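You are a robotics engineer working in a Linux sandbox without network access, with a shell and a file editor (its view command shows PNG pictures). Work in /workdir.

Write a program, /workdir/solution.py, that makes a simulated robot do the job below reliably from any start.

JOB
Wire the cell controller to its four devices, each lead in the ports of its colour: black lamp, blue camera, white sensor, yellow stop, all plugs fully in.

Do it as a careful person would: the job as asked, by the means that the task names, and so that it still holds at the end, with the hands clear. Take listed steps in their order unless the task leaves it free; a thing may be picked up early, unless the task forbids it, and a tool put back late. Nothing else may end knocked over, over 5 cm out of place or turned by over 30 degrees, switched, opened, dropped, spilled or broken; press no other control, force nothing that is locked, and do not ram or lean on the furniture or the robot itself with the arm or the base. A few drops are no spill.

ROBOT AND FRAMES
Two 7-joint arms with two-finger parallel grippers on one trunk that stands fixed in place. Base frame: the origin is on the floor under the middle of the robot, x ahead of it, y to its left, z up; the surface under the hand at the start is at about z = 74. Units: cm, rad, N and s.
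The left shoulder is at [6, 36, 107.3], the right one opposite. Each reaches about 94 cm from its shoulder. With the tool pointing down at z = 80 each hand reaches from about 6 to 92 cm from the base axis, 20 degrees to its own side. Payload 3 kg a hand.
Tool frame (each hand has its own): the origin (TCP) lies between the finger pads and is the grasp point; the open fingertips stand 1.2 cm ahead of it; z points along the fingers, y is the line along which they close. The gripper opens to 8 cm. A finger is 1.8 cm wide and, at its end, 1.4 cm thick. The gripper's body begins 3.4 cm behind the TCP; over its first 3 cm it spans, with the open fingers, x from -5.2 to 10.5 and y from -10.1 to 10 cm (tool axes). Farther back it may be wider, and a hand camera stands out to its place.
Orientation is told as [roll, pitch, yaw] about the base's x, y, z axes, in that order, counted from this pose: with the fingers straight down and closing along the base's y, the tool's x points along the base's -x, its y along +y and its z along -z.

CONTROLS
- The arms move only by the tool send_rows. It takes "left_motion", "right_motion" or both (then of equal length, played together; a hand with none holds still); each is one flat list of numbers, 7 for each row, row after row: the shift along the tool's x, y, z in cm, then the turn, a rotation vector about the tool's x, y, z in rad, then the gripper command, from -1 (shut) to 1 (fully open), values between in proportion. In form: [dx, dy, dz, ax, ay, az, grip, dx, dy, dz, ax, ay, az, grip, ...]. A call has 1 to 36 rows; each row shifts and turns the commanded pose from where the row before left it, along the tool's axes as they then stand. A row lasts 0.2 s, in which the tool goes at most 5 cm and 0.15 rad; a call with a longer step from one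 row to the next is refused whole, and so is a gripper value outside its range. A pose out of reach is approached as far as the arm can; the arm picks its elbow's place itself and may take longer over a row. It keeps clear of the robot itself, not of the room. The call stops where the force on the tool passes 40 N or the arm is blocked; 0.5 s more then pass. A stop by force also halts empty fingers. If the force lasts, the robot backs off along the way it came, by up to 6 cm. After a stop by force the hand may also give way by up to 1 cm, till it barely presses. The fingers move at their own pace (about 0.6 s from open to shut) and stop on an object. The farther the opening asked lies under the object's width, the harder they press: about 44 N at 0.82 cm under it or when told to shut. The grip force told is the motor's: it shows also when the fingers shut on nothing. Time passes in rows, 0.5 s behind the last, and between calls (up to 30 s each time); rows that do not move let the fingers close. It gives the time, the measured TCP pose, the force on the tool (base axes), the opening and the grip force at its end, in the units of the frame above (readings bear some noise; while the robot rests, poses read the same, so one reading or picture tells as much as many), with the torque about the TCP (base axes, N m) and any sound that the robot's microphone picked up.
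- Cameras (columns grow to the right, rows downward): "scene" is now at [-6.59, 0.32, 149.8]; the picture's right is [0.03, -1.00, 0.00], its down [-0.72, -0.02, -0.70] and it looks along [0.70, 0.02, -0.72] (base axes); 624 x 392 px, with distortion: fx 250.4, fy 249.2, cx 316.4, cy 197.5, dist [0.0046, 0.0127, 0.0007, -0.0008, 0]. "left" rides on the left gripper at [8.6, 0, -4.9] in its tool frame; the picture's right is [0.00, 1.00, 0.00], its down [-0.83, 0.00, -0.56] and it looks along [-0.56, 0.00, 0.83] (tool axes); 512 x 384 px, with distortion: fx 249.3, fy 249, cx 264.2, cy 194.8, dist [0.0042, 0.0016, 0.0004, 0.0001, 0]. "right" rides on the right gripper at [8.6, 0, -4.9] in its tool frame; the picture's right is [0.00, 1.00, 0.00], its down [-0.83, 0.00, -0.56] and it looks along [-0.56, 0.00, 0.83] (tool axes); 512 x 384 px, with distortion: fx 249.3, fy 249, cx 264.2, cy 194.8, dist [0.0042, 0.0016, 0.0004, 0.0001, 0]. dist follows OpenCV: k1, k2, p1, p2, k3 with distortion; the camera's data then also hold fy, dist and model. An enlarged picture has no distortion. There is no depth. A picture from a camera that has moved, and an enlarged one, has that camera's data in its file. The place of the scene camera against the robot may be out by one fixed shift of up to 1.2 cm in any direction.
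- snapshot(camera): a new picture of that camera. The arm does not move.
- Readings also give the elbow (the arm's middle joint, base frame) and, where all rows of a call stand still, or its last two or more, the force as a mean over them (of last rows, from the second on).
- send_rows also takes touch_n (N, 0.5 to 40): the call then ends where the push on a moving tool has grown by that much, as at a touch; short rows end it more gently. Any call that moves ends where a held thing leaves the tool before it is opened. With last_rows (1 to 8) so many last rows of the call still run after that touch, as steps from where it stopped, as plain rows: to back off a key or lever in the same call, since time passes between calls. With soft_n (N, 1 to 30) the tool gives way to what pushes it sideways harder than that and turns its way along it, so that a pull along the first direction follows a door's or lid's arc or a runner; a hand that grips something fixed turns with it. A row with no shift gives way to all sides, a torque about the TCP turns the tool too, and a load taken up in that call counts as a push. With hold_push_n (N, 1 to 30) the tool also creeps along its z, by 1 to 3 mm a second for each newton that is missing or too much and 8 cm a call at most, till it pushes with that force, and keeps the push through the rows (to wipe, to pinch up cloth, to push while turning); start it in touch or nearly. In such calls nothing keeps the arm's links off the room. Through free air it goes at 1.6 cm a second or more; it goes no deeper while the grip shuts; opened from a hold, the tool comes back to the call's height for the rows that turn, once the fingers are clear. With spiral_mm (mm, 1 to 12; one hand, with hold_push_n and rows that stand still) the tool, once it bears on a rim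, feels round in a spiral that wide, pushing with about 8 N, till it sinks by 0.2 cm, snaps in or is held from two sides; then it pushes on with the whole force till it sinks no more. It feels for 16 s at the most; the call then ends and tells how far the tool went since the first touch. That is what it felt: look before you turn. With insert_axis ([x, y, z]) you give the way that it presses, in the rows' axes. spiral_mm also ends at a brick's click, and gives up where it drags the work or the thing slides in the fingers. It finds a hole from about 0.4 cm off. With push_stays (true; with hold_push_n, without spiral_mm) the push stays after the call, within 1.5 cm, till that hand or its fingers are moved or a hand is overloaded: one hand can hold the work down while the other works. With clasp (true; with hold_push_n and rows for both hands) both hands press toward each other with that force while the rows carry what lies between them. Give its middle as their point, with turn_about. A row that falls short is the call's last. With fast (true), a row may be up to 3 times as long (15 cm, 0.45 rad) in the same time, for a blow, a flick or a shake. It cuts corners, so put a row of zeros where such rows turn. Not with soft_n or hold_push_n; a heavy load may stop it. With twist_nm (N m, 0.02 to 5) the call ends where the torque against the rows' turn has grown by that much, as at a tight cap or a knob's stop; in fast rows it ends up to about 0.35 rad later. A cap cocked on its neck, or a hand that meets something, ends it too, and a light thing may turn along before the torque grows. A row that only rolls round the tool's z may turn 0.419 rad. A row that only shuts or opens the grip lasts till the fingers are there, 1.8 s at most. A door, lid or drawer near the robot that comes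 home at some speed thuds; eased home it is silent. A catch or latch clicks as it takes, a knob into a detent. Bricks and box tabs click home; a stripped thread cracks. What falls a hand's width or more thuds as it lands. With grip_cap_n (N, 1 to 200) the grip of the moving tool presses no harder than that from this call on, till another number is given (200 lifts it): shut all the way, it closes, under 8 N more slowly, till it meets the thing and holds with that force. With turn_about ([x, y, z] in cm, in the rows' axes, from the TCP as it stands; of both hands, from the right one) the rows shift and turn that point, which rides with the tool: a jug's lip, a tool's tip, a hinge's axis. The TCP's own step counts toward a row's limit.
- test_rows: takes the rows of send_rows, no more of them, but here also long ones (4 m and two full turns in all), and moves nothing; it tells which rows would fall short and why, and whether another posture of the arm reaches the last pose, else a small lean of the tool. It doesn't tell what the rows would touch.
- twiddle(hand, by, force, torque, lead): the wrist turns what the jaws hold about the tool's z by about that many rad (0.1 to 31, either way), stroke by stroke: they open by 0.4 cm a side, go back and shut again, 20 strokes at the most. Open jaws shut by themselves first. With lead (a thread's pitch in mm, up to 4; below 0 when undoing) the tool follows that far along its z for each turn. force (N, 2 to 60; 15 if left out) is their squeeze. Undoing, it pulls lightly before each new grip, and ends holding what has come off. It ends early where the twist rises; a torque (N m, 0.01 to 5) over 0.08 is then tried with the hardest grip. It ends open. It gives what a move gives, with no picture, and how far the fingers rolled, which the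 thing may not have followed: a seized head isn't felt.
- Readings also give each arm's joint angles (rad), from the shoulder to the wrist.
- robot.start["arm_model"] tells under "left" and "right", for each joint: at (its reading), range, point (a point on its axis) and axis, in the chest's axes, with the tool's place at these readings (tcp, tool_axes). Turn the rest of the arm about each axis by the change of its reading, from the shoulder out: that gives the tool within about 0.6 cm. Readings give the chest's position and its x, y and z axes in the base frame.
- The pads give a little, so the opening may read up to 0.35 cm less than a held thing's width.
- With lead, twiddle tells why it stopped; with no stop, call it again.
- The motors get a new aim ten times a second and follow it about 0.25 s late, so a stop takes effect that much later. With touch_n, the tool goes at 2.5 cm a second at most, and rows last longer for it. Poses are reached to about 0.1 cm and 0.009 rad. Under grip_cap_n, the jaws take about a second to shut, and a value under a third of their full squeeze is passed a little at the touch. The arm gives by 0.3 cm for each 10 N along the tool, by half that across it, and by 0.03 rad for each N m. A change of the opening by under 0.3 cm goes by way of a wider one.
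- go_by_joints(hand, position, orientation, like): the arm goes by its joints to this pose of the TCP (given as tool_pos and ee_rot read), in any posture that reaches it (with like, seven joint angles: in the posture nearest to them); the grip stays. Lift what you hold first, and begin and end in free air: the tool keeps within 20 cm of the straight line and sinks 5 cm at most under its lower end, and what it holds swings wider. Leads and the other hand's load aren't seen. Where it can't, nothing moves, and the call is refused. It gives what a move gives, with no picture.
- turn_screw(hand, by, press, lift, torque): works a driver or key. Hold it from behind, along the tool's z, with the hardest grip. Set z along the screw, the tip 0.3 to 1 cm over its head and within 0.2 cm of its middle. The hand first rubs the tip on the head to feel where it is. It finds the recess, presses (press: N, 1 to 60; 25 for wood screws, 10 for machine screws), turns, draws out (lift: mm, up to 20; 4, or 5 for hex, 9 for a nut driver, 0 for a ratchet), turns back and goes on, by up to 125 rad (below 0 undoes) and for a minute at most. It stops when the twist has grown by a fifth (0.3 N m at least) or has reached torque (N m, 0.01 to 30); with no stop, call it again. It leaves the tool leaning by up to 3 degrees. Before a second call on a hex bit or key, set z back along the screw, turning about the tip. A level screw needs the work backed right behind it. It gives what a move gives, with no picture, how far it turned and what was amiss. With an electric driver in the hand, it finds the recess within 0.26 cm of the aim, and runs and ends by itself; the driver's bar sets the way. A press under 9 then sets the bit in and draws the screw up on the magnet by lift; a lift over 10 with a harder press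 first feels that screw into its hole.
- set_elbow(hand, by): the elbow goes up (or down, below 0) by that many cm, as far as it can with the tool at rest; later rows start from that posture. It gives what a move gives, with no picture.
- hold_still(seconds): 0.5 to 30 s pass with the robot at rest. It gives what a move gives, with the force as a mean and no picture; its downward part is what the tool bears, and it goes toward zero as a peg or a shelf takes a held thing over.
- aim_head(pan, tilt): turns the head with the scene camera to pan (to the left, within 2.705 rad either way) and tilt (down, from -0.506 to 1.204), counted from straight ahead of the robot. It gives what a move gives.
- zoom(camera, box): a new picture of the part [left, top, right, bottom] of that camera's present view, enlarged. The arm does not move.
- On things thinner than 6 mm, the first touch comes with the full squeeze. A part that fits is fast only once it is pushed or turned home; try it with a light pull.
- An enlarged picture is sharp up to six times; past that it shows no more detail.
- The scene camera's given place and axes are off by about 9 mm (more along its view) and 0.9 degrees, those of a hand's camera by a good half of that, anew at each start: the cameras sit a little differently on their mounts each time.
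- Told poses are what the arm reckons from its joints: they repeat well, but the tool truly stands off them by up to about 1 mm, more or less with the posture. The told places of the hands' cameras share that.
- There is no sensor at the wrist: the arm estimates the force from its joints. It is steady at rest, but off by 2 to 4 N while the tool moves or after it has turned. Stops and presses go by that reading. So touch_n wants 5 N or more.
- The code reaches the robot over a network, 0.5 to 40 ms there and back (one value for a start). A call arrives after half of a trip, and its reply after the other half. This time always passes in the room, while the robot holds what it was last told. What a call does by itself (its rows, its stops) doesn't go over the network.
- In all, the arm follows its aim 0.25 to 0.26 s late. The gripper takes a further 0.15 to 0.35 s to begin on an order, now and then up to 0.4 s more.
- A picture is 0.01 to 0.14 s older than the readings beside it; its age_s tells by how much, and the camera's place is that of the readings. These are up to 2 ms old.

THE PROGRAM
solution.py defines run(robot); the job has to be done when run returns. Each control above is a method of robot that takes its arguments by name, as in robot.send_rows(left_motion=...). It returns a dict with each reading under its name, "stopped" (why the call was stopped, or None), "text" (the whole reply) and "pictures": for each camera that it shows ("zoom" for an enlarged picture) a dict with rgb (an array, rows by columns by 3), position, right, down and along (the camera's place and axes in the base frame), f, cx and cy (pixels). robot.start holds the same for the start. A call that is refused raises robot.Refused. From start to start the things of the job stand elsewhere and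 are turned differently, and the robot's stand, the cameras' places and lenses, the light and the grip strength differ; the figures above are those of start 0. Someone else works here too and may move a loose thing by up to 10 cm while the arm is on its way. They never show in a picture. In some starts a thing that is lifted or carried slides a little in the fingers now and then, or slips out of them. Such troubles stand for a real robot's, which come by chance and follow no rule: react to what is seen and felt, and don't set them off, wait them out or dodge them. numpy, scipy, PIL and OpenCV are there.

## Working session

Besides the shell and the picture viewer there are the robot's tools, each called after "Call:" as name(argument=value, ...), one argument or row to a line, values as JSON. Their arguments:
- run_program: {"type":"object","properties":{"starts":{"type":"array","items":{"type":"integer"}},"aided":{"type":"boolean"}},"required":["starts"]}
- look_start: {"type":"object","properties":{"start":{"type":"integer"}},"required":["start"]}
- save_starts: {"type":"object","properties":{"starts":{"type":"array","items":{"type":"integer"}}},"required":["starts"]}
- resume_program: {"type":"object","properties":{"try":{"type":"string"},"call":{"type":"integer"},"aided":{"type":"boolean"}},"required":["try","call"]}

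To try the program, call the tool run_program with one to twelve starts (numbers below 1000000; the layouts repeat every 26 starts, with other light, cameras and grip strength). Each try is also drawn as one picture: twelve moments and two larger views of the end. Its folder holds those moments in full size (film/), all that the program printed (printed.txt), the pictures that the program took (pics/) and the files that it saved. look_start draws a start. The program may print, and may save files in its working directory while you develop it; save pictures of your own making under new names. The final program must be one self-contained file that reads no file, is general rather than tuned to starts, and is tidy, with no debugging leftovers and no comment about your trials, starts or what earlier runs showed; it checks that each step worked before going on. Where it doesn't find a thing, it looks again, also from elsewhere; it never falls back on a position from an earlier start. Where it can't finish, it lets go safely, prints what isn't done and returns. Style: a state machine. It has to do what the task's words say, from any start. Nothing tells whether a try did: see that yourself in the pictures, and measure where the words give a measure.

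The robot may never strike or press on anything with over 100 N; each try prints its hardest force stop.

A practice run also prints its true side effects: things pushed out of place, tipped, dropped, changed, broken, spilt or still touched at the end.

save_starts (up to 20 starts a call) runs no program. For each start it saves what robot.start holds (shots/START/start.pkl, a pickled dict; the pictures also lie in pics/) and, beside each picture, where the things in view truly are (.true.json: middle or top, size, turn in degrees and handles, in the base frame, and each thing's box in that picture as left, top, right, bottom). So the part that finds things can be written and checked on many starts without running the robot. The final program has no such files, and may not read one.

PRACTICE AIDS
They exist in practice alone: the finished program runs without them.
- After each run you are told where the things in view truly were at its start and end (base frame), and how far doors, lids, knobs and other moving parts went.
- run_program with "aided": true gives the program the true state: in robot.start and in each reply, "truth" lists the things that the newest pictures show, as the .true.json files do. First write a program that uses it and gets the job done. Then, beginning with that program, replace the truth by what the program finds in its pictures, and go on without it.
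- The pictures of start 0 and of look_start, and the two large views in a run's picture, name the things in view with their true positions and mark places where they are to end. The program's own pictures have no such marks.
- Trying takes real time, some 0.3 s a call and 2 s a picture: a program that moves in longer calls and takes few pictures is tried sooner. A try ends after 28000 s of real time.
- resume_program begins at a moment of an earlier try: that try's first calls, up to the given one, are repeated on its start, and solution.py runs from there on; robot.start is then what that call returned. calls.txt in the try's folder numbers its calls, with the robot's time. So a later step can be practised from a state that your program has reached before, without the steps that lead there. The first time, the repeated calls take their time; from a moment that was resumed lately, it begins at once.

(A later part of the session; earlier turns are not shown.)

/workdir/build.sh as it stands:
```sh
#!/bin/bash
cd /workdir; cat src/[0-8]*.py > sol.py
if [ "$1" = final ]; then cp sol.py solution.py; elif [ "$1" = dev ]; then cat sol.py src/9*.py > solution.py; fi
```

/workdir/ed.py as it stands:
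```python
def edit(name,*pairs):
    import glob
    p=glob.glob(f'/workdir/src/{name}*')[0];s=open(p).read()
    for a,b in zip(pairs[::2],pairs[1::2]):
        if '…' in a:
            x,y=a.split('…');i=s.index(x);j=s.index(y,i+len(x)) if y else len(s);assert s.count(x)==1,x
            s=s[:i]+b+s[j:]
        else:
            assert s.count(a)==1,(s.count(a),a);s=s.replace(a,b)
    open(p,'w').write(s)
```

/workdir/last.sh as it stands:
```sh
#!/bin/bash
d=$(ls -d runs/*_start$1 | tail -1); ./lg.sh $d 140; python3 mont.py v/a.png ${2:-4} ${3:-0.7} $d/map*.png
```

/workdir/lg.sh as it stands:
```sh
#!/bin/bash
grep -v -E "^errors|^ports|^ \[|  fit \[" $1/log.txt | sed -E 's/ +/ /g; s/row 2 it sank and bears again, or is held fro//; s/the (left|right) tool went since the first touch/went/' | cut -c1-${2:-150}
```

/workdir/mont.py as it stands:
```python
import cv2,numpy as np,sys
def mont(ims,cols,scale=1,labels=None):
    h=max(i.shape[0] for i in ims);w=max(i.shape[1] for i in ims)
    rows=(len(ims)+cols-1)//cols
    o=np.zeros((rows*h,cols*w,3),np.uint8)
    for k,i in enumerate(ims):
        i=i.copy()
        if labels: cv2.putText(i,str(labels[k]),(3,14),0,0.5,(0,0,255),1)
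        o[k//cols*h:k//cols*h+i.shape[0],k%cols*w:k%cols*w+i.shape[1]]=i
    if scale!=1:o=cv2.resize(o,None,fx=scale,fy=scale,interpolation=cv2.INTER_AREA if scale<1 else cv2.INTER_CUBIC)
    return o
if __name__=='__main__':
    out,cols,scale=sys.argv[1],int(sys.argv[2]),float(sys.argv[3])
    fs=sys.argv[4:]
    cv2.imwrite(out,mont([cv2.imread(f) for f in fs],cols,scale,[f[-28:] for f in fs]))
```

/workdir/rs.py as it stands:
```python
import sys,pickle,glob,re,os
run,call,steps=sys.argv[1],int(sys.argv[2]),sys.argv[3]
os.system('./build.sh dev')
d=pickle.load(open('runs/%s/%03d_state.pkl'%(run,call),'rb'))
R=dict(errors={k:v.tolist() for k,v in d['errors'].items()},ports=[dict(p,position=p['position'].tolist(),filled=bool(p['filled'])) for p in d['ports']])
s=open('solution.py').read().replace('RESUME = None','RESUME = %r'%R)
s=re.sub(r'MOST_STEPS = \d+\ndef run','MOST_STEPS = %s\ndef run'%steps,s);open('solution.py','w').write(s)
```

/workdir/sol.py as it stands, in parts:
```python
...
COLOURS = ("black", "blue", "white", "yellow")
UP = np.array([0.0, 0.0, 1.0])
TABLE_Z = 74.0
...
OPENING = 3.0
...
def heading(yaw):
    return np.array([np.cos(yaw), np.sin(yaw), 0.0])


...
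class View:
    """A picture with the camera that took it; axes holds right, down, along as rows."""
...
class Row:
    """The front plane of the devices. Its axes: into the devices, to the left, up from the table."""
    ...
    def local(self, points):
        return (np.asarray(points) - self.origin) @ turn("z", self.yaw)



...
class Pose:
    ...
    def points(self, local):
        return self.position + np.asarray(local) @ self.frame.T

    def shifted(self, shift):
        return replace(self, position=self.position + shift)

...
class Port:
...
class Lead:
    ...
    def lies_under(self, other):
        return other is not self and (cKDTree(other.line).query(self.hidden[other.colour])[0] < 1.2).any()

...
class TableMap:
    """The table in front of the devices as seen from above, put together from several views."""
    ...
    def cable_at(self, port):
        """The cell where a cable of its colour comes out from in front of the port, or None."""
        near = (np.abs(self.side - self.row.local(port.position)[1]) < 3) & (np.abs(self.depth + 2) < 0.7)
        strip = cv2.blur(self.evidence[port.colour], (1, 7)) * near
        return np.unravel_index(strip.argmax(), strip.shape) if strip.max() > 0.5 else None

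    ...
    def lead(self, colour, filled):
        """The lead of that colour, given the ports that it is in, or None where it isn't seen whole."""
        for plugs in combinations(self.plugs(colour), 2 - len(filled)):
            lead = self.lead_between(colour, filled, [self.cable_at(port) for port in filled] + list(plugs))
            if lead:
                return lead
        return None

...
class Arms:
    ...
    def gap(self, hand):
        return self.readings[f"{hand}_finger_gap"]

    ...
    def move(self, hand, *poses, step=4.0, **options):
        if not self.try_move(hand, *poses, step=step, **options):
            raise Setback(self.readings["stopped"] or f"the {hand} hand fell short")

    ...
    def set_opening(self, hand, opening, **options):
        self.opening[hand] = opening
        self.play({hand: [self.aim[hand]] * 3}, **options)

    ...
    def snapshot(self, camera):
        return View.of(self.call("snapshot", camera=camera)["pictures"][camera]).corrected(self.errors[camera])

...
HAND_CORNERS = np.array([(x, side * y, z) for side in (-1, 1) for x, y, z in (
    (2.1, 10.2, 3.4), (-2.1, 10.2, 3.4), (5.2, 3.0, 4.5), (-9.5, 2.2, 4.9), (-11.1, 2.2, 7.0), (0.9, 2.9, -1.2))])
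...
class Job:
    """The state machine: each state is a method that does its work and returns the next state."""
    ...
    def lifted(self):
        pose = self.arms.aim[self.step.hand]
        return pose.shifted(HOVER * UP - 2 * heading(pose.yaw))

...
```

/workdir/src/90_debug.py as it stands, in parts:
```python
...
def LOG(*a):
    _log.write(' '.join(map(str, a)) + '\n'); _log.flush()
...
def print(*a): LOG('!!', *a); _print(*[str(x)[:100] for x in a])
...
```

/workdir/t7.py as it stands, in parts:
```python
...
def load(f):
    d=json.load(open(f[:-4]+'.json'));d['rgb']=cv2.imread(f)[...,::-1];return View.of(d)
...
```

```bash
cd /workdir && cp -r src src_024 && ./last.sh 72 5 0.56; ./lg.sh runs/024_start75 130
```

```text
#23 t=23 carry yellow right d=0.0 [ 51.29 -17.95 -1.44] -> [ 39.04 -19.27 -1.5 ] K<W B<W W<K 
#40 t=52 carry yellow left d=0.0 [47.82 26.84 1.23] -> [38.97 28.83 1.5 ] K<W B<W W<K 
#56 t=74 carry^ black left d=0.0 [63.04 16.06 1.71] -> [45.46 36.34 1.5 ] K<W B<W W<K 
 no reach left hand: row 8 (row 8: the arm is stretched; short by 1.6 cm and 0.122 rad; another posture of the arm reaches 
#81 t=118 carry^ white left d=0.0 [49.65 6.45 0.52] -> [51.96 36.35 1.5 ] W<K 
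 fit None moved None 0.1s
!! take_hold: the white plug isn't where it was seen
 no reach left hand: row 8 (row 8: the arm is stretched; short by 1.6 cm and 0.122 rad; another posture of the arm reaches 
#97 t=135 carry^ white left d=0.0 [49.65 6.45 0.51] -> [51.96 36.35 1.5 ] W<K 
 fit None moved None 0.1s
!! take_hold: the white plug isn't where it was seen
 no reach right hand: row 8 (row 8: the arm is stretched; short by 2.5 cm and 0.07 rad; another posture of the arm reaches 
#114 t=154 carry^ white right d=0.0 shallow [ 40.28 -15.97 -1.78] -> [ 52.06 -36.25 -1.5 ] W<K 
#131 t=186 carry white left d=0.0 [54.66 3.45 0.79] -> [51.99 15.35 1.5 ] K<W 
#148 t=214 carry white right d=0.0 [ 49.5 -29.55 -1.27] -> [ 52.06 -32.55 -1.5 ] K<W 
#164 t=236 rake blue left d=4.0 [69.58 30.5 0. ] -> [61.02 30.49 0. ] K<W 
#172 t=247 rake blue right d=4.0 [73.25 -7.8 0. ] -> [61.07 -7.81 0. ] K<W 
#181 t=262 plug_in blue left d=0.0 [59.41 34.66 1.84] -> [74.83 20.08 0. ] K<W 
 SNAP [-0.2 -0. 0.2] 1.61
#198 t=297 plug_in blue left d=0.0 [ 59.88 -17.34 -1.36] -> [74.85 8.77 0. ] K<W 
 SNAP [-0.02 -0.02 0.16] 1.62
#216 t=328 plug_in white right d=0.0 [ 52.31 -33.15 -1.57] -> [ 74.89 -19.91 0. ] K<W 
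 SNAP [-0.09 0.02 0.1 ] 1.63
#234 t=362 plug_in white right d=0.0 [51.84 13.65 1.66] -> [74.87 -8.62 0. ] 
 SNAP [0.09 0.01 0.01] 1.62
#252 t=393 plug_in black left d=0.0 [45.41 35.04 1.57] -> [74.82 30.09 0. ] 
 SNAP [-0.13 -0.03 0.15] 1.61
#270 t=424 plug_in black left d=0.0 [47.07 -4.16 -1.85] -> [74.86 3.07 0. ] 
 SNAP [-0.03 -0.02 0.02] 1.62
#288 t=459 plug_in yellow right d=0.0 [ 38.09 -18.37 -1.64] -> [ 74.9 -29.91 0. ] 
 SNAP [-0.16 -0.04 0.16] 1.61
#306 t=493 plug_in yellow right d=0.0 [43.66 2.04 1.97] -> [74.86 -2.92 0. ] 
 SNAP [-0.26 0.01 0.02] 1.62
!! All eight plugs are in.
#23 t=24 carry yellow right d=0.0 [ 57.38 -37.66 -1.28] -> [ 38.93 -36.96 -1.5 ] K<W 
#40 t=54 carry yellow left d=0.0 [44.98 9.54 1.53] -> [38.93 10.54 1.5 ] K<W 
#57 t=79 carry blue right d=0.0 [ 57.58 -29.86 -1.42] -> [ 45.43 -29.16 -1.5 ] K<W 
#74 t=107 carry blue left d=0.0 [51.18 17.74 1.57] -> [45.43 18.94 1.5 ] K<W 
#91 t=135 carry black left d=0.0 [63.78 27.34 1.78] -> [51.93 26.64 1.5 ] 
#108 t=162 rake black left d=26.0 [60.42 5.96 -0. ] -> [56.42 5.96 -0. ] W<K 
#116 t=175 carry black right d=16.0 [62.46 -1.34 -0.77] -> [50.85 -5.4 -1.5 ] W<K 
#131 t=198 carry black right d=0.0 [ 57.98 -19.66 -1.06] -> [ 51.93 -21.46 -1.5 ] 
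 gap 1.33 z 75.67
#148 t=225 carry white left d=0.0 [64.38 19.94 1.64] -> [58.43 19.24 1.5 ] 
#165 t=251 carry white right d=4.0 [ 65.84 -23.25 -1.24] -> [ 58.2 -25.17 -1.5 ] 
#179 t=271 plug_in white right d=0.0 [ 58.78 -29.06 -1.5 ] -> [ 74.78 -24.89 -0. ] 
 SNAP [-0.06 -0.08 0.15] 1.62
#196 t=299 plug_in white right d=0.0 [57.98 13.54 1.5 ] -> [ 74.78 -13.56 -0. ] 
 SNAP [ 0.09 -0.12 0.24] 1.63
#214 t=331 plug_in black left d=0.0 [50.18 26.14 1.58] -> [74.78 25.16 -0. ] 
 gap 1.33 z 75.71
 SNAP [ 0.28 -0.09 0.05] 1.33
#232 t=362 plug_in black left d=0.0 [ 51.58 -11.66 -1.73] -> [74.78 -1.85 -0. ] 
 gap 1.34 z 75.71
 SNAP [ 0.13 -0.08 0.03] 1.34
#250 t=394 plug_in blue left d=0.0 [45.78 20.14 1.5 ] -> [74.78 15.16 -0. ] 
 SNAP [-0. -0.1 0.27] 1.62
#268 t=426 plug_in blue left d=0.0 [ 46.58 -18.26 -1.93] -> [74.78 3.85 -0. ] 
 SNAP [ 0.05 -0.1 0.6 ] 1.58
#286 t=460 plug_in yellow right d=0.0 [ 39.38 -36.66 -1.48] -> [ 74.78 -34.93 -0. ] 
 SNAP [-0.12 -0.04 0.17] 1.63
#304 t=495 plug_in yellow right d=0.0 [42.58 -3.66 2.03] -> [74.78 -7.85 -0. ] 
 SNAP [ 0.05 -0.09 0.25] 1.62
!! All eight plugs are in.
```

View /workdir/v/a.png

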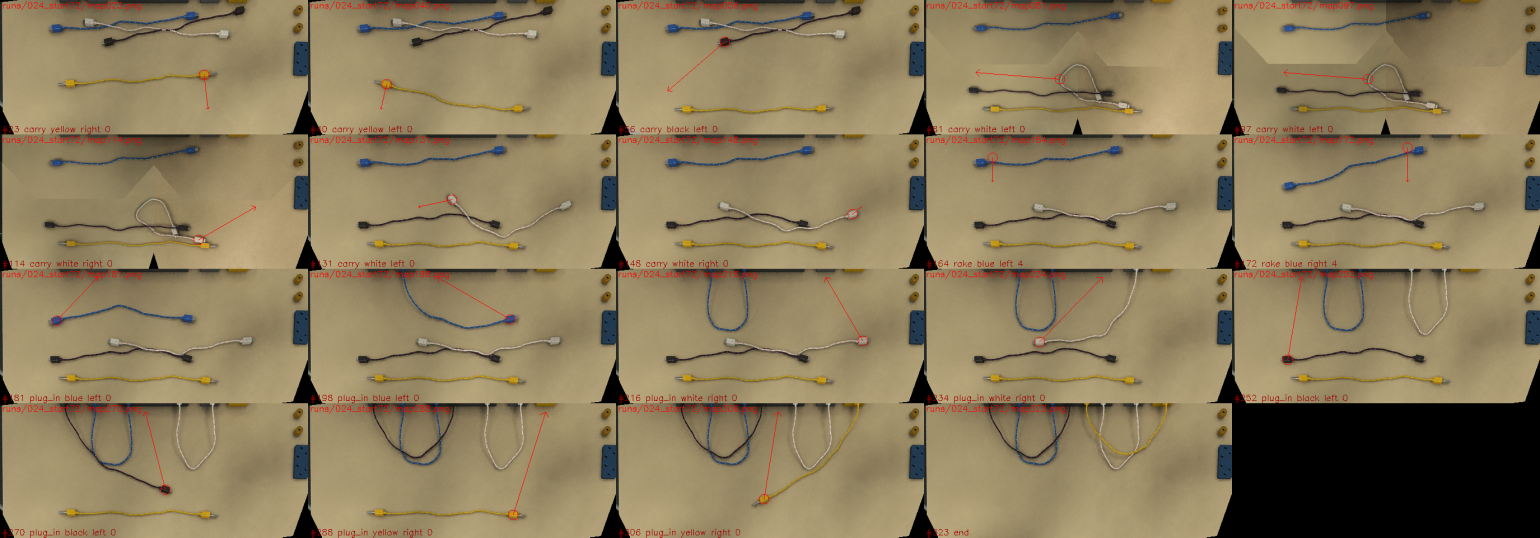

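```bash
cd /workdir && cat t4.py tlib.py; cat > t9.py <<'E'
import sys,glob,pickle,numpy as np,cv2
from sol import *
for f in sys.argv[1:]:
    d=pickle.load(open(f,'rb'))
    views=[View(**dict(v,rgb=v['rgb'].astype(np.float32))) for v in d['views']]
    row=Row(*d['row']); m=TableMap(views,row)
    ports=[Port(**p) for p in d['ports']]
    leads=[m.lead(c,[p for p in ports if p.filled and p.colour==c and m.cable_at(p)]) for c in COLOURS]; leads=[l for l in leads if l]
    print(f,[(a.colour,b.colour,len(a.hidden[b.colour]),a.hidden[b.colour].mean(0)[:2].round(1).tolist()) for a in leads for b in leads if a.lies_under(b)])
    im=np.ascontiguousarray(np.clip(m.rgb[::-1,::-1],0,255).astype(np.uint8)); S=5
    im=cv2.resize(im,None,fx=S,fy=S,interpolation=cv2.INTER_CUBIC); raw=im.copy()
    def P(p):
        dd,s,_=row.local(p); return (int(round(((m.side.max()-s)/m.PIXEL+.5)*S)),int(round(((m.depth.max()-dd)/m.PIXEL+.5)*S)))
    COL={'black':(255,0,255),'blue':(0,255,255),'white':(255,0,0),'yellow':(0,160,0)}
    for l in leads:
        for p in l.line: cv2.circle(im,P(p),0,COL[l.colour],2)
        for c,h in l.hidden.items():
            for p in h: cv2.circle(im,P(p),3,COL[l.colour],1)
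    cv2.imwrite('v/a.png',np.vstack([raw[:450,650:2150],im[:450,650:2150]])[...,::-1])
E
python3 t9.py runs/024_start72/023_map.pkl
```

```text
from tlib import *
import glob,sys
def LV(d):return View(**dict(d,rgb=d['rgb'].astype(np.float32)))
ims=[];n=0
for f in sorted(sum((glob.glob(d) for d in sys.argv[1:]),[])):
    d=pickle.load(open(f,'rb'));V=[LV(v) for v in d['views']];row=Row(*d['row']);P=[Port(**p) for p in d['ports']]
    m=TableMap(V,row);n+=1
    lost=[p.colour for p in P if p.filled and not m.cable_at(p)]
    L=[m.lead(c,[p for p in P if p.colour==c and p.filled and m.cable_at(p)]) for c in COLOURS];bad=[c for c,l in zip(COLOURS,L) if l is None]
    for l in filter(None,L):
        for e in l.loose_ends:
            p=l.from_end(e)[0];tr=[t for t in d['truth'] or [] if t['name']==l.colour+' plug']
            if len(tr)==2:
                tr=min(tr,key=lambda t:np.linalg.norm(t['centre']-p));ty=np.radians(tr['yaw']+90);c=tr['centre']-heading(ty)*(TIP_LENGTH[l.colour]-1)/2
                if np.linalg.norm((p-c)[:2])>.9 or abs(wrap(l.yaws(e)[0]-ty))>.3:bad.append((l.colour,(p-c)[:2].round(1),round(wrap(l.yaws(e)[0]-ty),2)))
    if bad or lost:print(f,bad,lost);ims.append(draw(m,L))
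print(n,'maps')
if ims:show('v/a.png',mont(ims[:8],2))
from sol import *
import sol,pickle,time
from mont import mont
np.set_printoptions(precision=3,suppress=True,linewidth=200)
def true_ports(yc):
    return [Port(c,'yellow on yellow' if y==-30 else c,np.array([77,yc+y,78.])) for y,c in zip([30,20,8.7,3,-3,-8.7,-20,-30],'black blue blue black yellow white white yellow'.split())]
def old(s,n):
    R=[pickle.load(open(f'runs/007_start{s}/{n}{k}.pkl','rb'))[0] for k in (0,1)]
    return [View.of(r['pictures']['zoom']) for r in R],sum((r['truth'] for r in R),[])
def show(name,im): cv2.imwrite(name,np.clip(im,0,255).astype(np.uint8)[...,::-1])
u8=lambda im:np.ascontiguousarray(np.clip(im,0,255).astype(np.uint8))
COL={'black':(255,0,255),'blue':(0,255,255),'white':(255,0,0),'yellow':(0,160,0)}
def draw(m,leads,k=1.6):
    im=u8(cv2.resize(m.rgb[::-1,::-1],None,fx=k,fy=k))
    def P(p):
        d,s,_=m.row.local(p);return (int(round(((m.side.max()-s)/m.PIXEL+.5)*k-.5)),int(round(((m.depth.max()-d)/m.PIXEL+.5)*k-.5)))
    for l in leads:
        if l is None:continue
        for p in l.line[::2]:cv2.circle(im,P(p),0,COL[l.colour],1)
        for e in l.loose_ends:
            p=l.from_end(e)[0];cv2.line(im,P(p),P(p+4*heading(l.yaws(e)[0])),COL[l.colour],1)
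    return imTraceback (most recent call last):
  File "/workdir/t9.py", line 4, in <module>
    d=pickle.load(open(f,'rb'))
                  ~~~~^^^^^^^^
FileNotFoundError: [Errno 2] No such file or directory: 'runs/024_start72/023_map.pkl'
```

View /workdir/v/a.png

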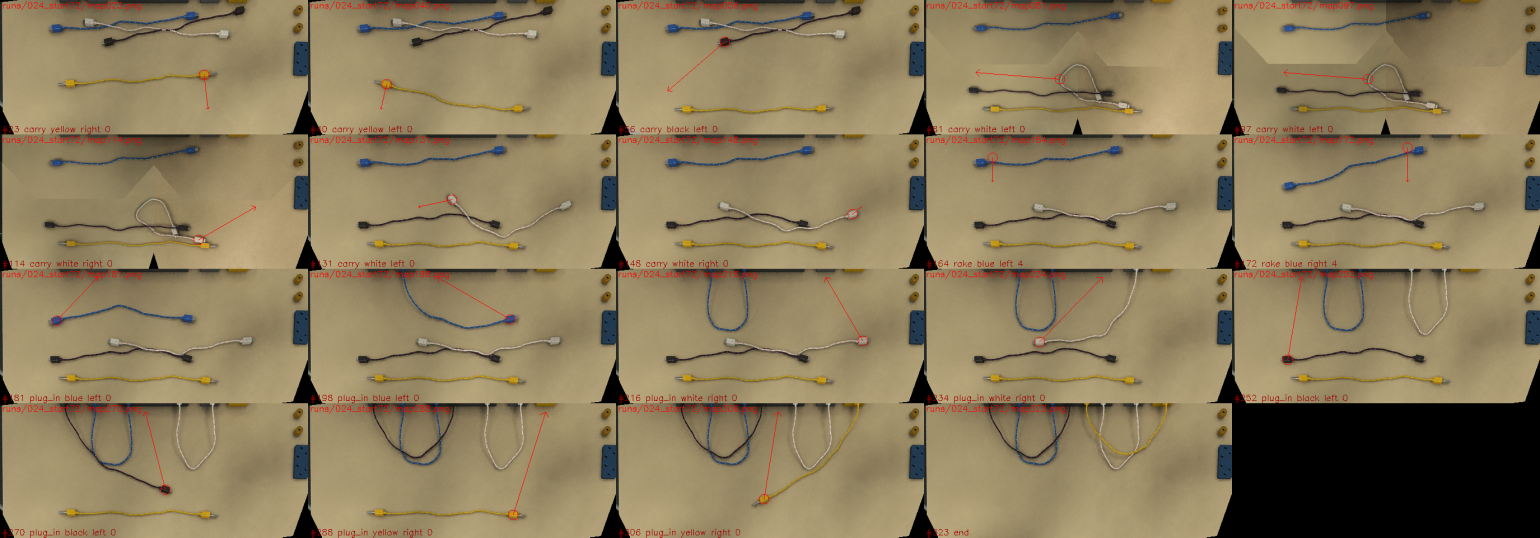

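```bash
cd /workdir && python3 t9.py $(ls runs/024_start72/*_map.pkl | head -1)
```

```text
runs/024_start72/022_map.pkl [('black', 'white', 10, [67.3, -4.7]), ('blue', 'white', 3, [68.8, 15.9]), ('white', 'black', 2, [67.4, -5.0])]
```

View /workdir/v/a.png

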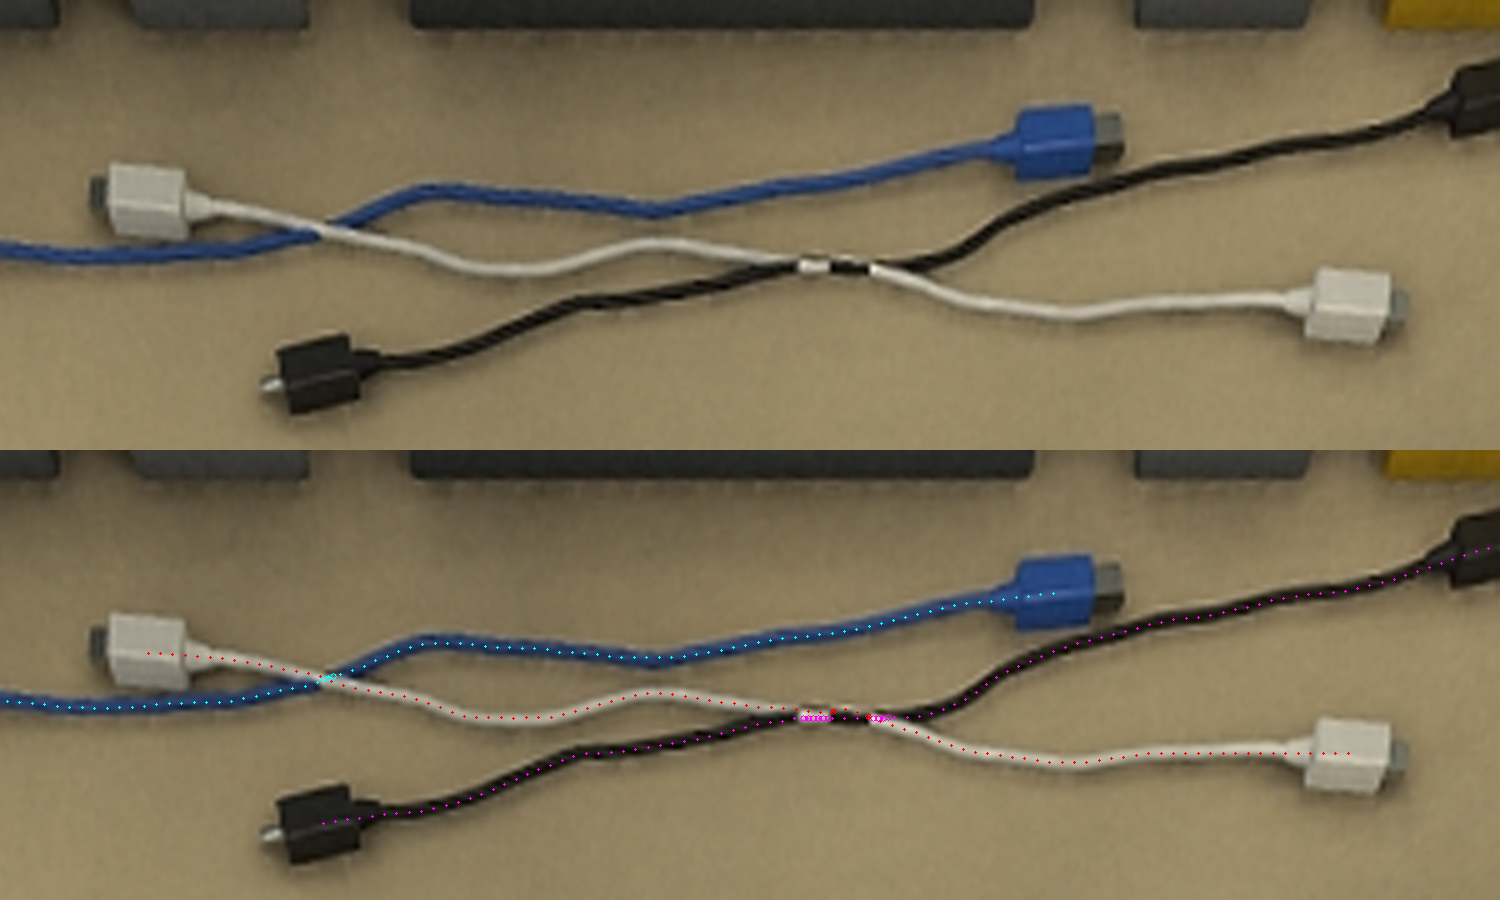

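```bash
cd /workdir && ls runs/024_start75/*_state.pkl | tr '\n' ' ' | sed 's/runs.024_start75.//g'; python3 - <<'E'
from ed import edit
edit('70','''        self.tries["tip over"] += 1
        roll = 0.75 * (-1) ** self.tries["tip over"]
''','''        self.tries["tip over"] += 1
        roll = TIP_ROLL * (-1) ** (self.tries["tip over"] // 4)
''',"TABLE_Z + 2 - pose","TABLE_Z + 1.5 - pose")
edit('00',"SAG = 0.13\n","SAG = 0.13\nTIP_ROLL = 1.1\n")
E
cat > src/91_test.py <<'E'

_pi = Job.plug_in
def plug_in(s):
    if s.tries['tip over'] == 0: return s.tip_over
    return _pi(s)
Job.plug_in = plug_in
E
python3 rs.py 024_start75 249 5
```

```text
022_state.pkl 039_state.pkl 056_state.pkl 073_state.pkl 090_state.pkl 107_state.pkl 115_state.pkl 130_state.pkl 147_state.pkl 164_state.pkl 178_state.pkl 195_state.pkl 213_state.pkl 231_state.pkl 249_state.pkl 267_state.pkl 285_state.pkl 303_state.pkl 321_state.pkl 
```

Call:
resume_program(
  try="024_start75",
  call=249,
  aided=true,
)

```text
start 75: the program ran to its end; ended at 552 s after 92 calls; force stops 0; side effects: none; picture: runs/025_start75/film.png
truly, at the start (base frame, cm): yellow lead middle [51.2, -14.4, 74.3]; yellow plug middle [44.6, 9.7, 74.7], turned 15.0 degrees; yellow plug middle [57.5, -38.6, 74.7], turned -165.0 degrees; blue lead middle [53.9, -6.2, 74.3]; blue plug middle [50.9, 17.7, 74.7], turned 8.0 degrees; blue plug middle [57.3, -30.2, 74.7], turned -172.0 degrees; black lead middle [69.7, 4.0, 74.3]; black plug middle [63.5, 27.1, 74.7], turned 17.0 degrees; black plug middle [75.6, -19.3, 74.7], turned -165.0 degrees; white lead middle [65.4, -4.2, 74.3]; white plug middle [64.1, 19.7, 74.7], turned 4.0 degrees; white plug middle [67.1, -28.1, 74.7], turned -177.0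 degrees; palm cover middle [57.0, -57.9, 74.4], turned -2.0 degrees; thumb nut middle [67.5, -56.5, 74.7], turned 90.0 degrees; thumb nut middle [73.7, -56.5, 74.7], turned 90.0 degrees
truly, at the end (base frame, cm): yellow lead middle [64.5, -21.5, 76.3]; yellow plug middle [76.5, -8.0, 78.0], turned -90.0 degrees; yellow plug middle [76.5, -35.0, 78.0], turned -90.0 degrees; blue lead middle [63.2, 9.6, 76.2]; blue plug middle [75.6, 15.0, 77.9], turned -90.0 degrees; blue plug middle [75.6, 3.7, 78.0], turned -90.0 degrees; black lead middle [64.5, 11.8, 76.4]; black plug middle [75.5, 25.0, 78.0], turned 42.0 degrees; black plug middle [75.5, -2.0, 78.0], turned -131.0 degrees; white lead middle [63.4, -19.5, 75.8]; white plug middle [75.4, -13.7, 78.0], turned -90.0 degrees; white plug middle [75.4, -25.0, 78.0], turned -90.0 degrees; palm cover middle [57.0, -57.9, 74.4], turned -2.0 degrees; thumb nut middle [67.5, -56.5, 74.7], turned 90.0 degrees; thumb nut middle [73.7, -56.5, 74.7], turned 90.0 degrees; gripper palm middle [55.7, -70.0, 76.0], turned -87.0 degrees
All eight plugs are in.
steps 5 setbacks 0
```

```bash
cd /workdir && grep -v -E "^errors|^ports|^ \[" runs/025_start75/log.txt | sed -E 's/ +/ /g' | cut -c1-170; python3 mont.py v/a.png 3 0.8 runs/025_start75/map*.png
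```

```text
#7 t=396 plug_in blue left d=0.0 [45.78 20.14 1.5 ] -> [74.78 15.16 -0. ] 
 fit [45.46 19.74 74.7 1.5 0. 0. ] moved [-0.32 -0.4 -0. ] err [-0.01 0.02 0. 0. ] 0.1s
#15 tip_over
 #16 None {'heard': 'thud'} [45.24, 17.01, 83.56] [1.1, 0.8, 0.6]
#21 t=418 plug_in blue left d=0.0 [42.18 19.74 1.69] -> [74.78 15.16 -0. ] 
 fit [41.83 19.34 74.7 1.7 0. 0. ] moved [-0.35 -0.39 0.01] err [-0.01 -0.02 0. 0. ] 0.0s
 SNAP [-0.09 -0.16 0.58] 1.58
 fit [ unwind [-2.318, 0.641, 2.154, 2.559, -0.681, 0.864, 0.311] [-0.281, -0.354, 0.093, 2.588, 0.105, 0.714, -0.265] 4.5 None
#39 t=452 plug_in blue left d=0.0 [ 46.58 -18.06 -1.91] -> [74.78 3.85 -0. ] 
 fit [ 46.36 -17.96 74.7 -1.94 0. 0. ] moved [-0.22 0.1 -0.03] err [-0.35 0.08 0. -0.01] 0.1s
 SNAP [-0.16 -0.1 0.26] 1.62
 fit [ unwind [0.819, -0.63, -0.981, 2.555, -0.665, 0.864, 0.304] [-0.274, -0.36, 0.087, 2.595, 0.103, 0.709, -0.264] 2.5 None
#57 t=484 plug_in yellow right d=0.0 [ 39.38 -36.66 -1.48] -> [ 74.78 -34.93 -0. ] 
 fit [ 39.06 -36.47 74.7 -1.57 0. 0. ] moved [-0.32 0.2 -0.09] err [-0.23 -0.04 0. 0.01] 0.0s
 SNAP [-0.16 -0.02 0.18] 1.62
 fit [ unwind [-1.506, -1.0, 1.161, 2.491, 1.08, 1.223, -0.944] [-0.283, -0.358, 0.094, 2.594, 0.11, 0.709, -0.269] 2.7999999999999545 None
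#75 t=517 plug_in yellow right d=0.0 [42.58 -3.66 2.05] -> [74.78 -7.85 -0. ] 
 fit [42.13 -3.68 74.7 2.09 0. 0. ] moved [-0.45 -0.02 0.04] err [ 0.02 0.06 0. -0.01] 0.1s
 SNAP [ 0.04 -0.13 0.18] 1.63
 fit [ unwind [2.107, 0.511, -2.311, 2.559, 0.581, 0.827, -0.611] [-0.274, -0.358, 0.087, 2.594, 0.106, 0.707, -0.262] 5.0 None
!! All eight plugs are in.
```

View /workdir/v/a.png

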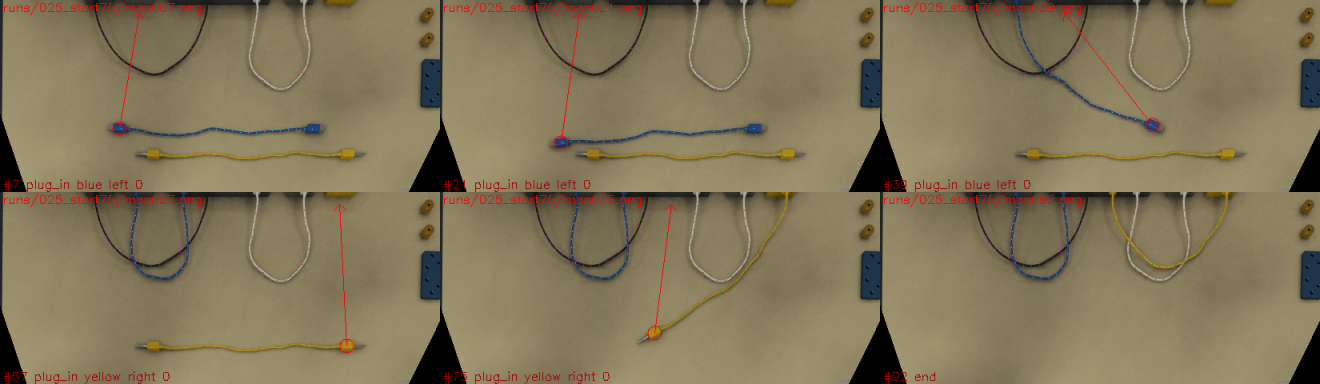

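```bash
cd /workdir && cat > src/91_test.py <<'E'

def tr(s, tag):
    s.arms.robot.snapshot(camera='scene')
    LOG('   T', tag, [(np.round(t['centre'], 2).tolist(), t['yaw'], t.get('size')) for t in SPY.truth if t['name'] == s.step.hold.lead.colour + ' plug'])
def plug_in(s):
    hand = s.step.hand; A = s.arms
    LOG('   gap', A.gap(hand)); tr(s, 'start')
    start = A.aim[hand]; sign = -1
    high = start.shifted(22 * UP - 10 * heading(start.yaw))
    A.move(hand, s.lifted(), high, step=2.0); tr(s, 'high')
    A.move(hand, replace(high, roll=0.8 * sign)); tr(s, 'rolled')
    for k in (0.4, 0.8, 1.2):
        A.move(hand, replace(high, roll=0.8 * sign, yaw=high.yaw + sign * k)); tr(s, k)
    low = replace(start, roll=0.8 * sign)
    low = low.shifted((TABLE_Z + 0.8 - low.points(HAND_CORNERS)[:, 2].min()) * UP)
    A.move(hand, low.shifted(4 * UP), step=2.0); A.move(hand, low, step=1.0, touch_n=10); tr(s, 'low')
    A.set_opening(hand, OPENING); tr(s, 'open')
    return s.let_go
Job.plug_in = plug_in
E
python3 rs.py 024_start75 213 3
```

```text
(no output)
```

Call:
resume_program(
  try="024_start75",
  call=213,
  aided=true,
)

```text
start 75: the program ran to its end; ended at 430 s after 84 calls; force stops 0; side effects: none; picture: runs/026_start75/film.png
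truly, at the start (base frame, cm): yellow lead middle [51.2, -14.4, 74.3]; yellow plug middle [44.6, 9.7, 74.7], turned 15.0 degrees; yellow plug middle [57.5, -38.6, 74.7], turned -165.0 degrees; blue lead middle [53.9, -6.2, 74.3]; blue plug middle [50.9, 17.7, 74.7], turned 8.0 degrees; blue plug middle [57.3, -30.2, 74.7], turned -172.0 degrees; black lead middle [69.7, 4.0, 74.3]; black plug middle [63.5, 27.1, 74.7], turned 17.0 degrees; black plug middle [75.6, -19.3, 74.7], turned -165.0 degrees; white lead middle [65.4, -4.2, 74.3]; white plug middle [64.1, 19.7, 74.7], turned 4.0 degrees; white plug middle [67.1, -28.1, 74.7], turned -177.0 degrees; palm cover middle [57.0, -57.9, 74.4], turned -2.0 degrees; thumb nut middle [67.5, -56.5, 74.7], turned 90.0 degrees; thumb nut middle [73.7, -56.5, 74.7], turned 90.0 degrees
truly, at the end (base frame, cm): yellow lead middle [39.0, -12.6, 74.3]; yellow plug middle [39.1, 12.4, 74.7], turned -3.0 degrees; yellow plug middle [39.1, -37.7, 74.7], turned -180.0 degrees; blue lead middle [44.9, -4.2, 74.3]; blue plug middle [45.5, 19.9, 74.7], turned -4.0 degrees; blue plug middle [45.4, -28.3, 74.7], turned 180.0 degrees; black lead middle [43.1, -0.8, 74.8]; black plug middle [40.3, 21.2, 74.8], turned -60.0 degrees; black plug middle [51.6, -23.0, 74.8], turned 117.0 degrees; white lead middle [63.3, -19.6, 76.0]; white plug middle [75.4, -13.7, 78.1], turned -90.0 degrees; white plug middle [75.4, -25.0, 78.0], turned -90.0 degrees; palm cover middle [57.0, -57.9, 74.4], turned -2.0 degrees; thumb nut middle [67.5, -56.5, 74.7], turned 90.0 degrees; gripper palm middle [55.7, -70.0, 76.0], turned -87.0 degrees; thumb nut middle [73.7, -56.5, 74.7], turned 90.0 degrees
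plug_in: the left hand fell short
put_back: the left hand fell short
survey: the hands fell short
put_back: the left hand fell short
Not done: these plugs are not in their ports: yellow, yellow, blue, blue, black, black.
steps 3 setbacks 2
```

```bash
cd /workdir && ./last.sh 75 4 0.7
```

```text
#7 t=332 plug_in black left d=0.0 [50.18 26.14 1.58] -> [74.78 25.16 -0. ] 
 gap 1.34 z 75.73
 gap 1.34
 T start [([49.8, 25.8, 74.9], -20.0, [1.7, 1.4, 5.0]), ([51.9, -22.3, 74.8], -102.0, [1.7, 1.4, 5.0])]
 T high [([49.9, 15.8, 96.8], 85.0, [1.7, 1.4, 5.0]), ([51.9, -22.7, 74.8], -89.0, [1.7, 1.4, 5.0])]
 T rolled [([50.6, 15.8, 97.1], -180.0, [1.7, 1.4, 5.0]), ([51.9, -22.7, 74.8], -3.0, [1.7, 1.4, 5.0])]
 T 0.4 [([50.7, 15.4, 97.1], 157.0, [1.7, 1.4, 5.0]), ([50.7, -22.8, 75.0], 5.0, [1.7, 1.4, 5.0])]
 T 0.8 [([50.7, 15.2, 97.1], 135.0, [1.7, 1.4, 5.0]), ([50.1, -22.0, 74.7], 12.0, [1.7, 1.4, 5.0])]
 #24 miss [ 0.01 -0.07 -0.02 0.32 -0. 0. ] [-1.107, -0.234, 1.583, 2.852, -0.03, -0.576, 1.508] ['joint 6 at its end']
 #25 miss [ 0.02 -0.06 -0.03 0.32 -0. 0. ] [-1.108, -0.234, 1.585, 2.852, -0.028, -0.576, 1.508] []
!! plug_in: the left hand fell short
 #26 miss [-0.09 0.08 14. 0.01 0.01 0.01] [-1.121, -0.251, 1.585, 2.852, -0.073, -0.574, 1.552] ['joint 6 at its end']
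 #27 miss [-0.07 0.08 14.02 0.01 0.01 0.01] [-1.117, -0.251, 1.581, 2.852, -0.073, -0.572, 1.55] []
!! put_back: the left hand fell short
 #28 miss [ -0.17 -21.76 -4.98 0.55 -0.16 -0.6 ] [-0.204, -0.136, 0.199, 2.704, -1.339, -0.311, 2.089] ['joint 7 at its end']
 #29 miss [ -0.17 -21.78 -4.97 0.54 -0.17 -0.6 ] [-0.201, -0.141, 0.199, 2.704, -1.34, -0.3, 2.091] []
!! survey: the hands fell short
 #30 miss [ 0.02 0. 5.26 -0. 0. 0. ] [-0.41, 0.251, 0.668, 2.85, 0.003, -0.581, 0.841] ['joint 6 at its end']
 #31 miss [ 0.02 -0.02 5.29 0. 0. 0. ] [-0.41, 0.25, 0.668, 2.85, 0.002, -0.579, 0.843] []
!! put_back: the left hand fell short
 #32 None {'heard': 'thud'} [49.86, 22.21, 88.71] [-1.1, 0.0, -0.4]
#38 t=372 plug_in black left d=0.0 [50.98 27.54 0.74] -> [74.78 25.16 -0. ] B<K Y<K 
 gap 1.63
 T start [([50.6, 27.3, 74.7], 130.0, [1.7, 1.4, 5.0]), ([48.1, -12.7, 74.7], 33.0, [1.7, 1.4, 5.0])]
 T high [([43.0, 20.8, 96.7], 130.0, [1.7, 1.4, 5.0]), ([48.1, -12.7, 74.7], 34.0, [1.7, 1.4, 5.0])]
 T rolled [([43.5, 20.3, 96.9], 130.0, [1.7, 1.4, 5.0]), ([46.6, -13.5, 74.8], -157.0, [1.7, 1.4, 5.0])]
 T 0.4 [([43.3, 20.0, 97.0], 107.0, [1.7, 1.4, 5.0]), ([46.0, -12.4, 74.8], -127.0, [1.7, 1.4, 5.0])]
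 T 0.8 [([43.0, 19.7, 97.0], 85.0, [1.7, 1.4, 5.0]), ([46.0, -12.4, 74.9], -80.0, [1.7, 1.4, 5.0])]
 T 1.2 [([42.7, 19.6, 97.0], 62.0, [1.7, 1.4, 5.0]), ([46.0, -12.4, 74.9], -99.0, [1.7, 1.4, 5.0])]
 T low [([51.1, 26.7, 79.8], 130.0, [1.7, 1.4, 5.0]), ([46.0, -12.4, 74.8], 74.0, [1.7, 1.4, 5.0])]
 T open [([51.3, 26.3, 74.8], -120.0, [1.7, 1.4, 5.0]), ([46.0, -12.4, 74.8], -178.0, [1.7, 1.4, 5.0])]
#68 t=406 carry black right d=0.0 shallow [ 46.38 -12.26 -1.1 ] -> [ 51.43 -22.06 -1.5 ] B<K Y<K 
 gap 1.31 z 76.13
!! Not done: these plugs are not in their ports: yellow, yellow, blue, blue, black, black.
```

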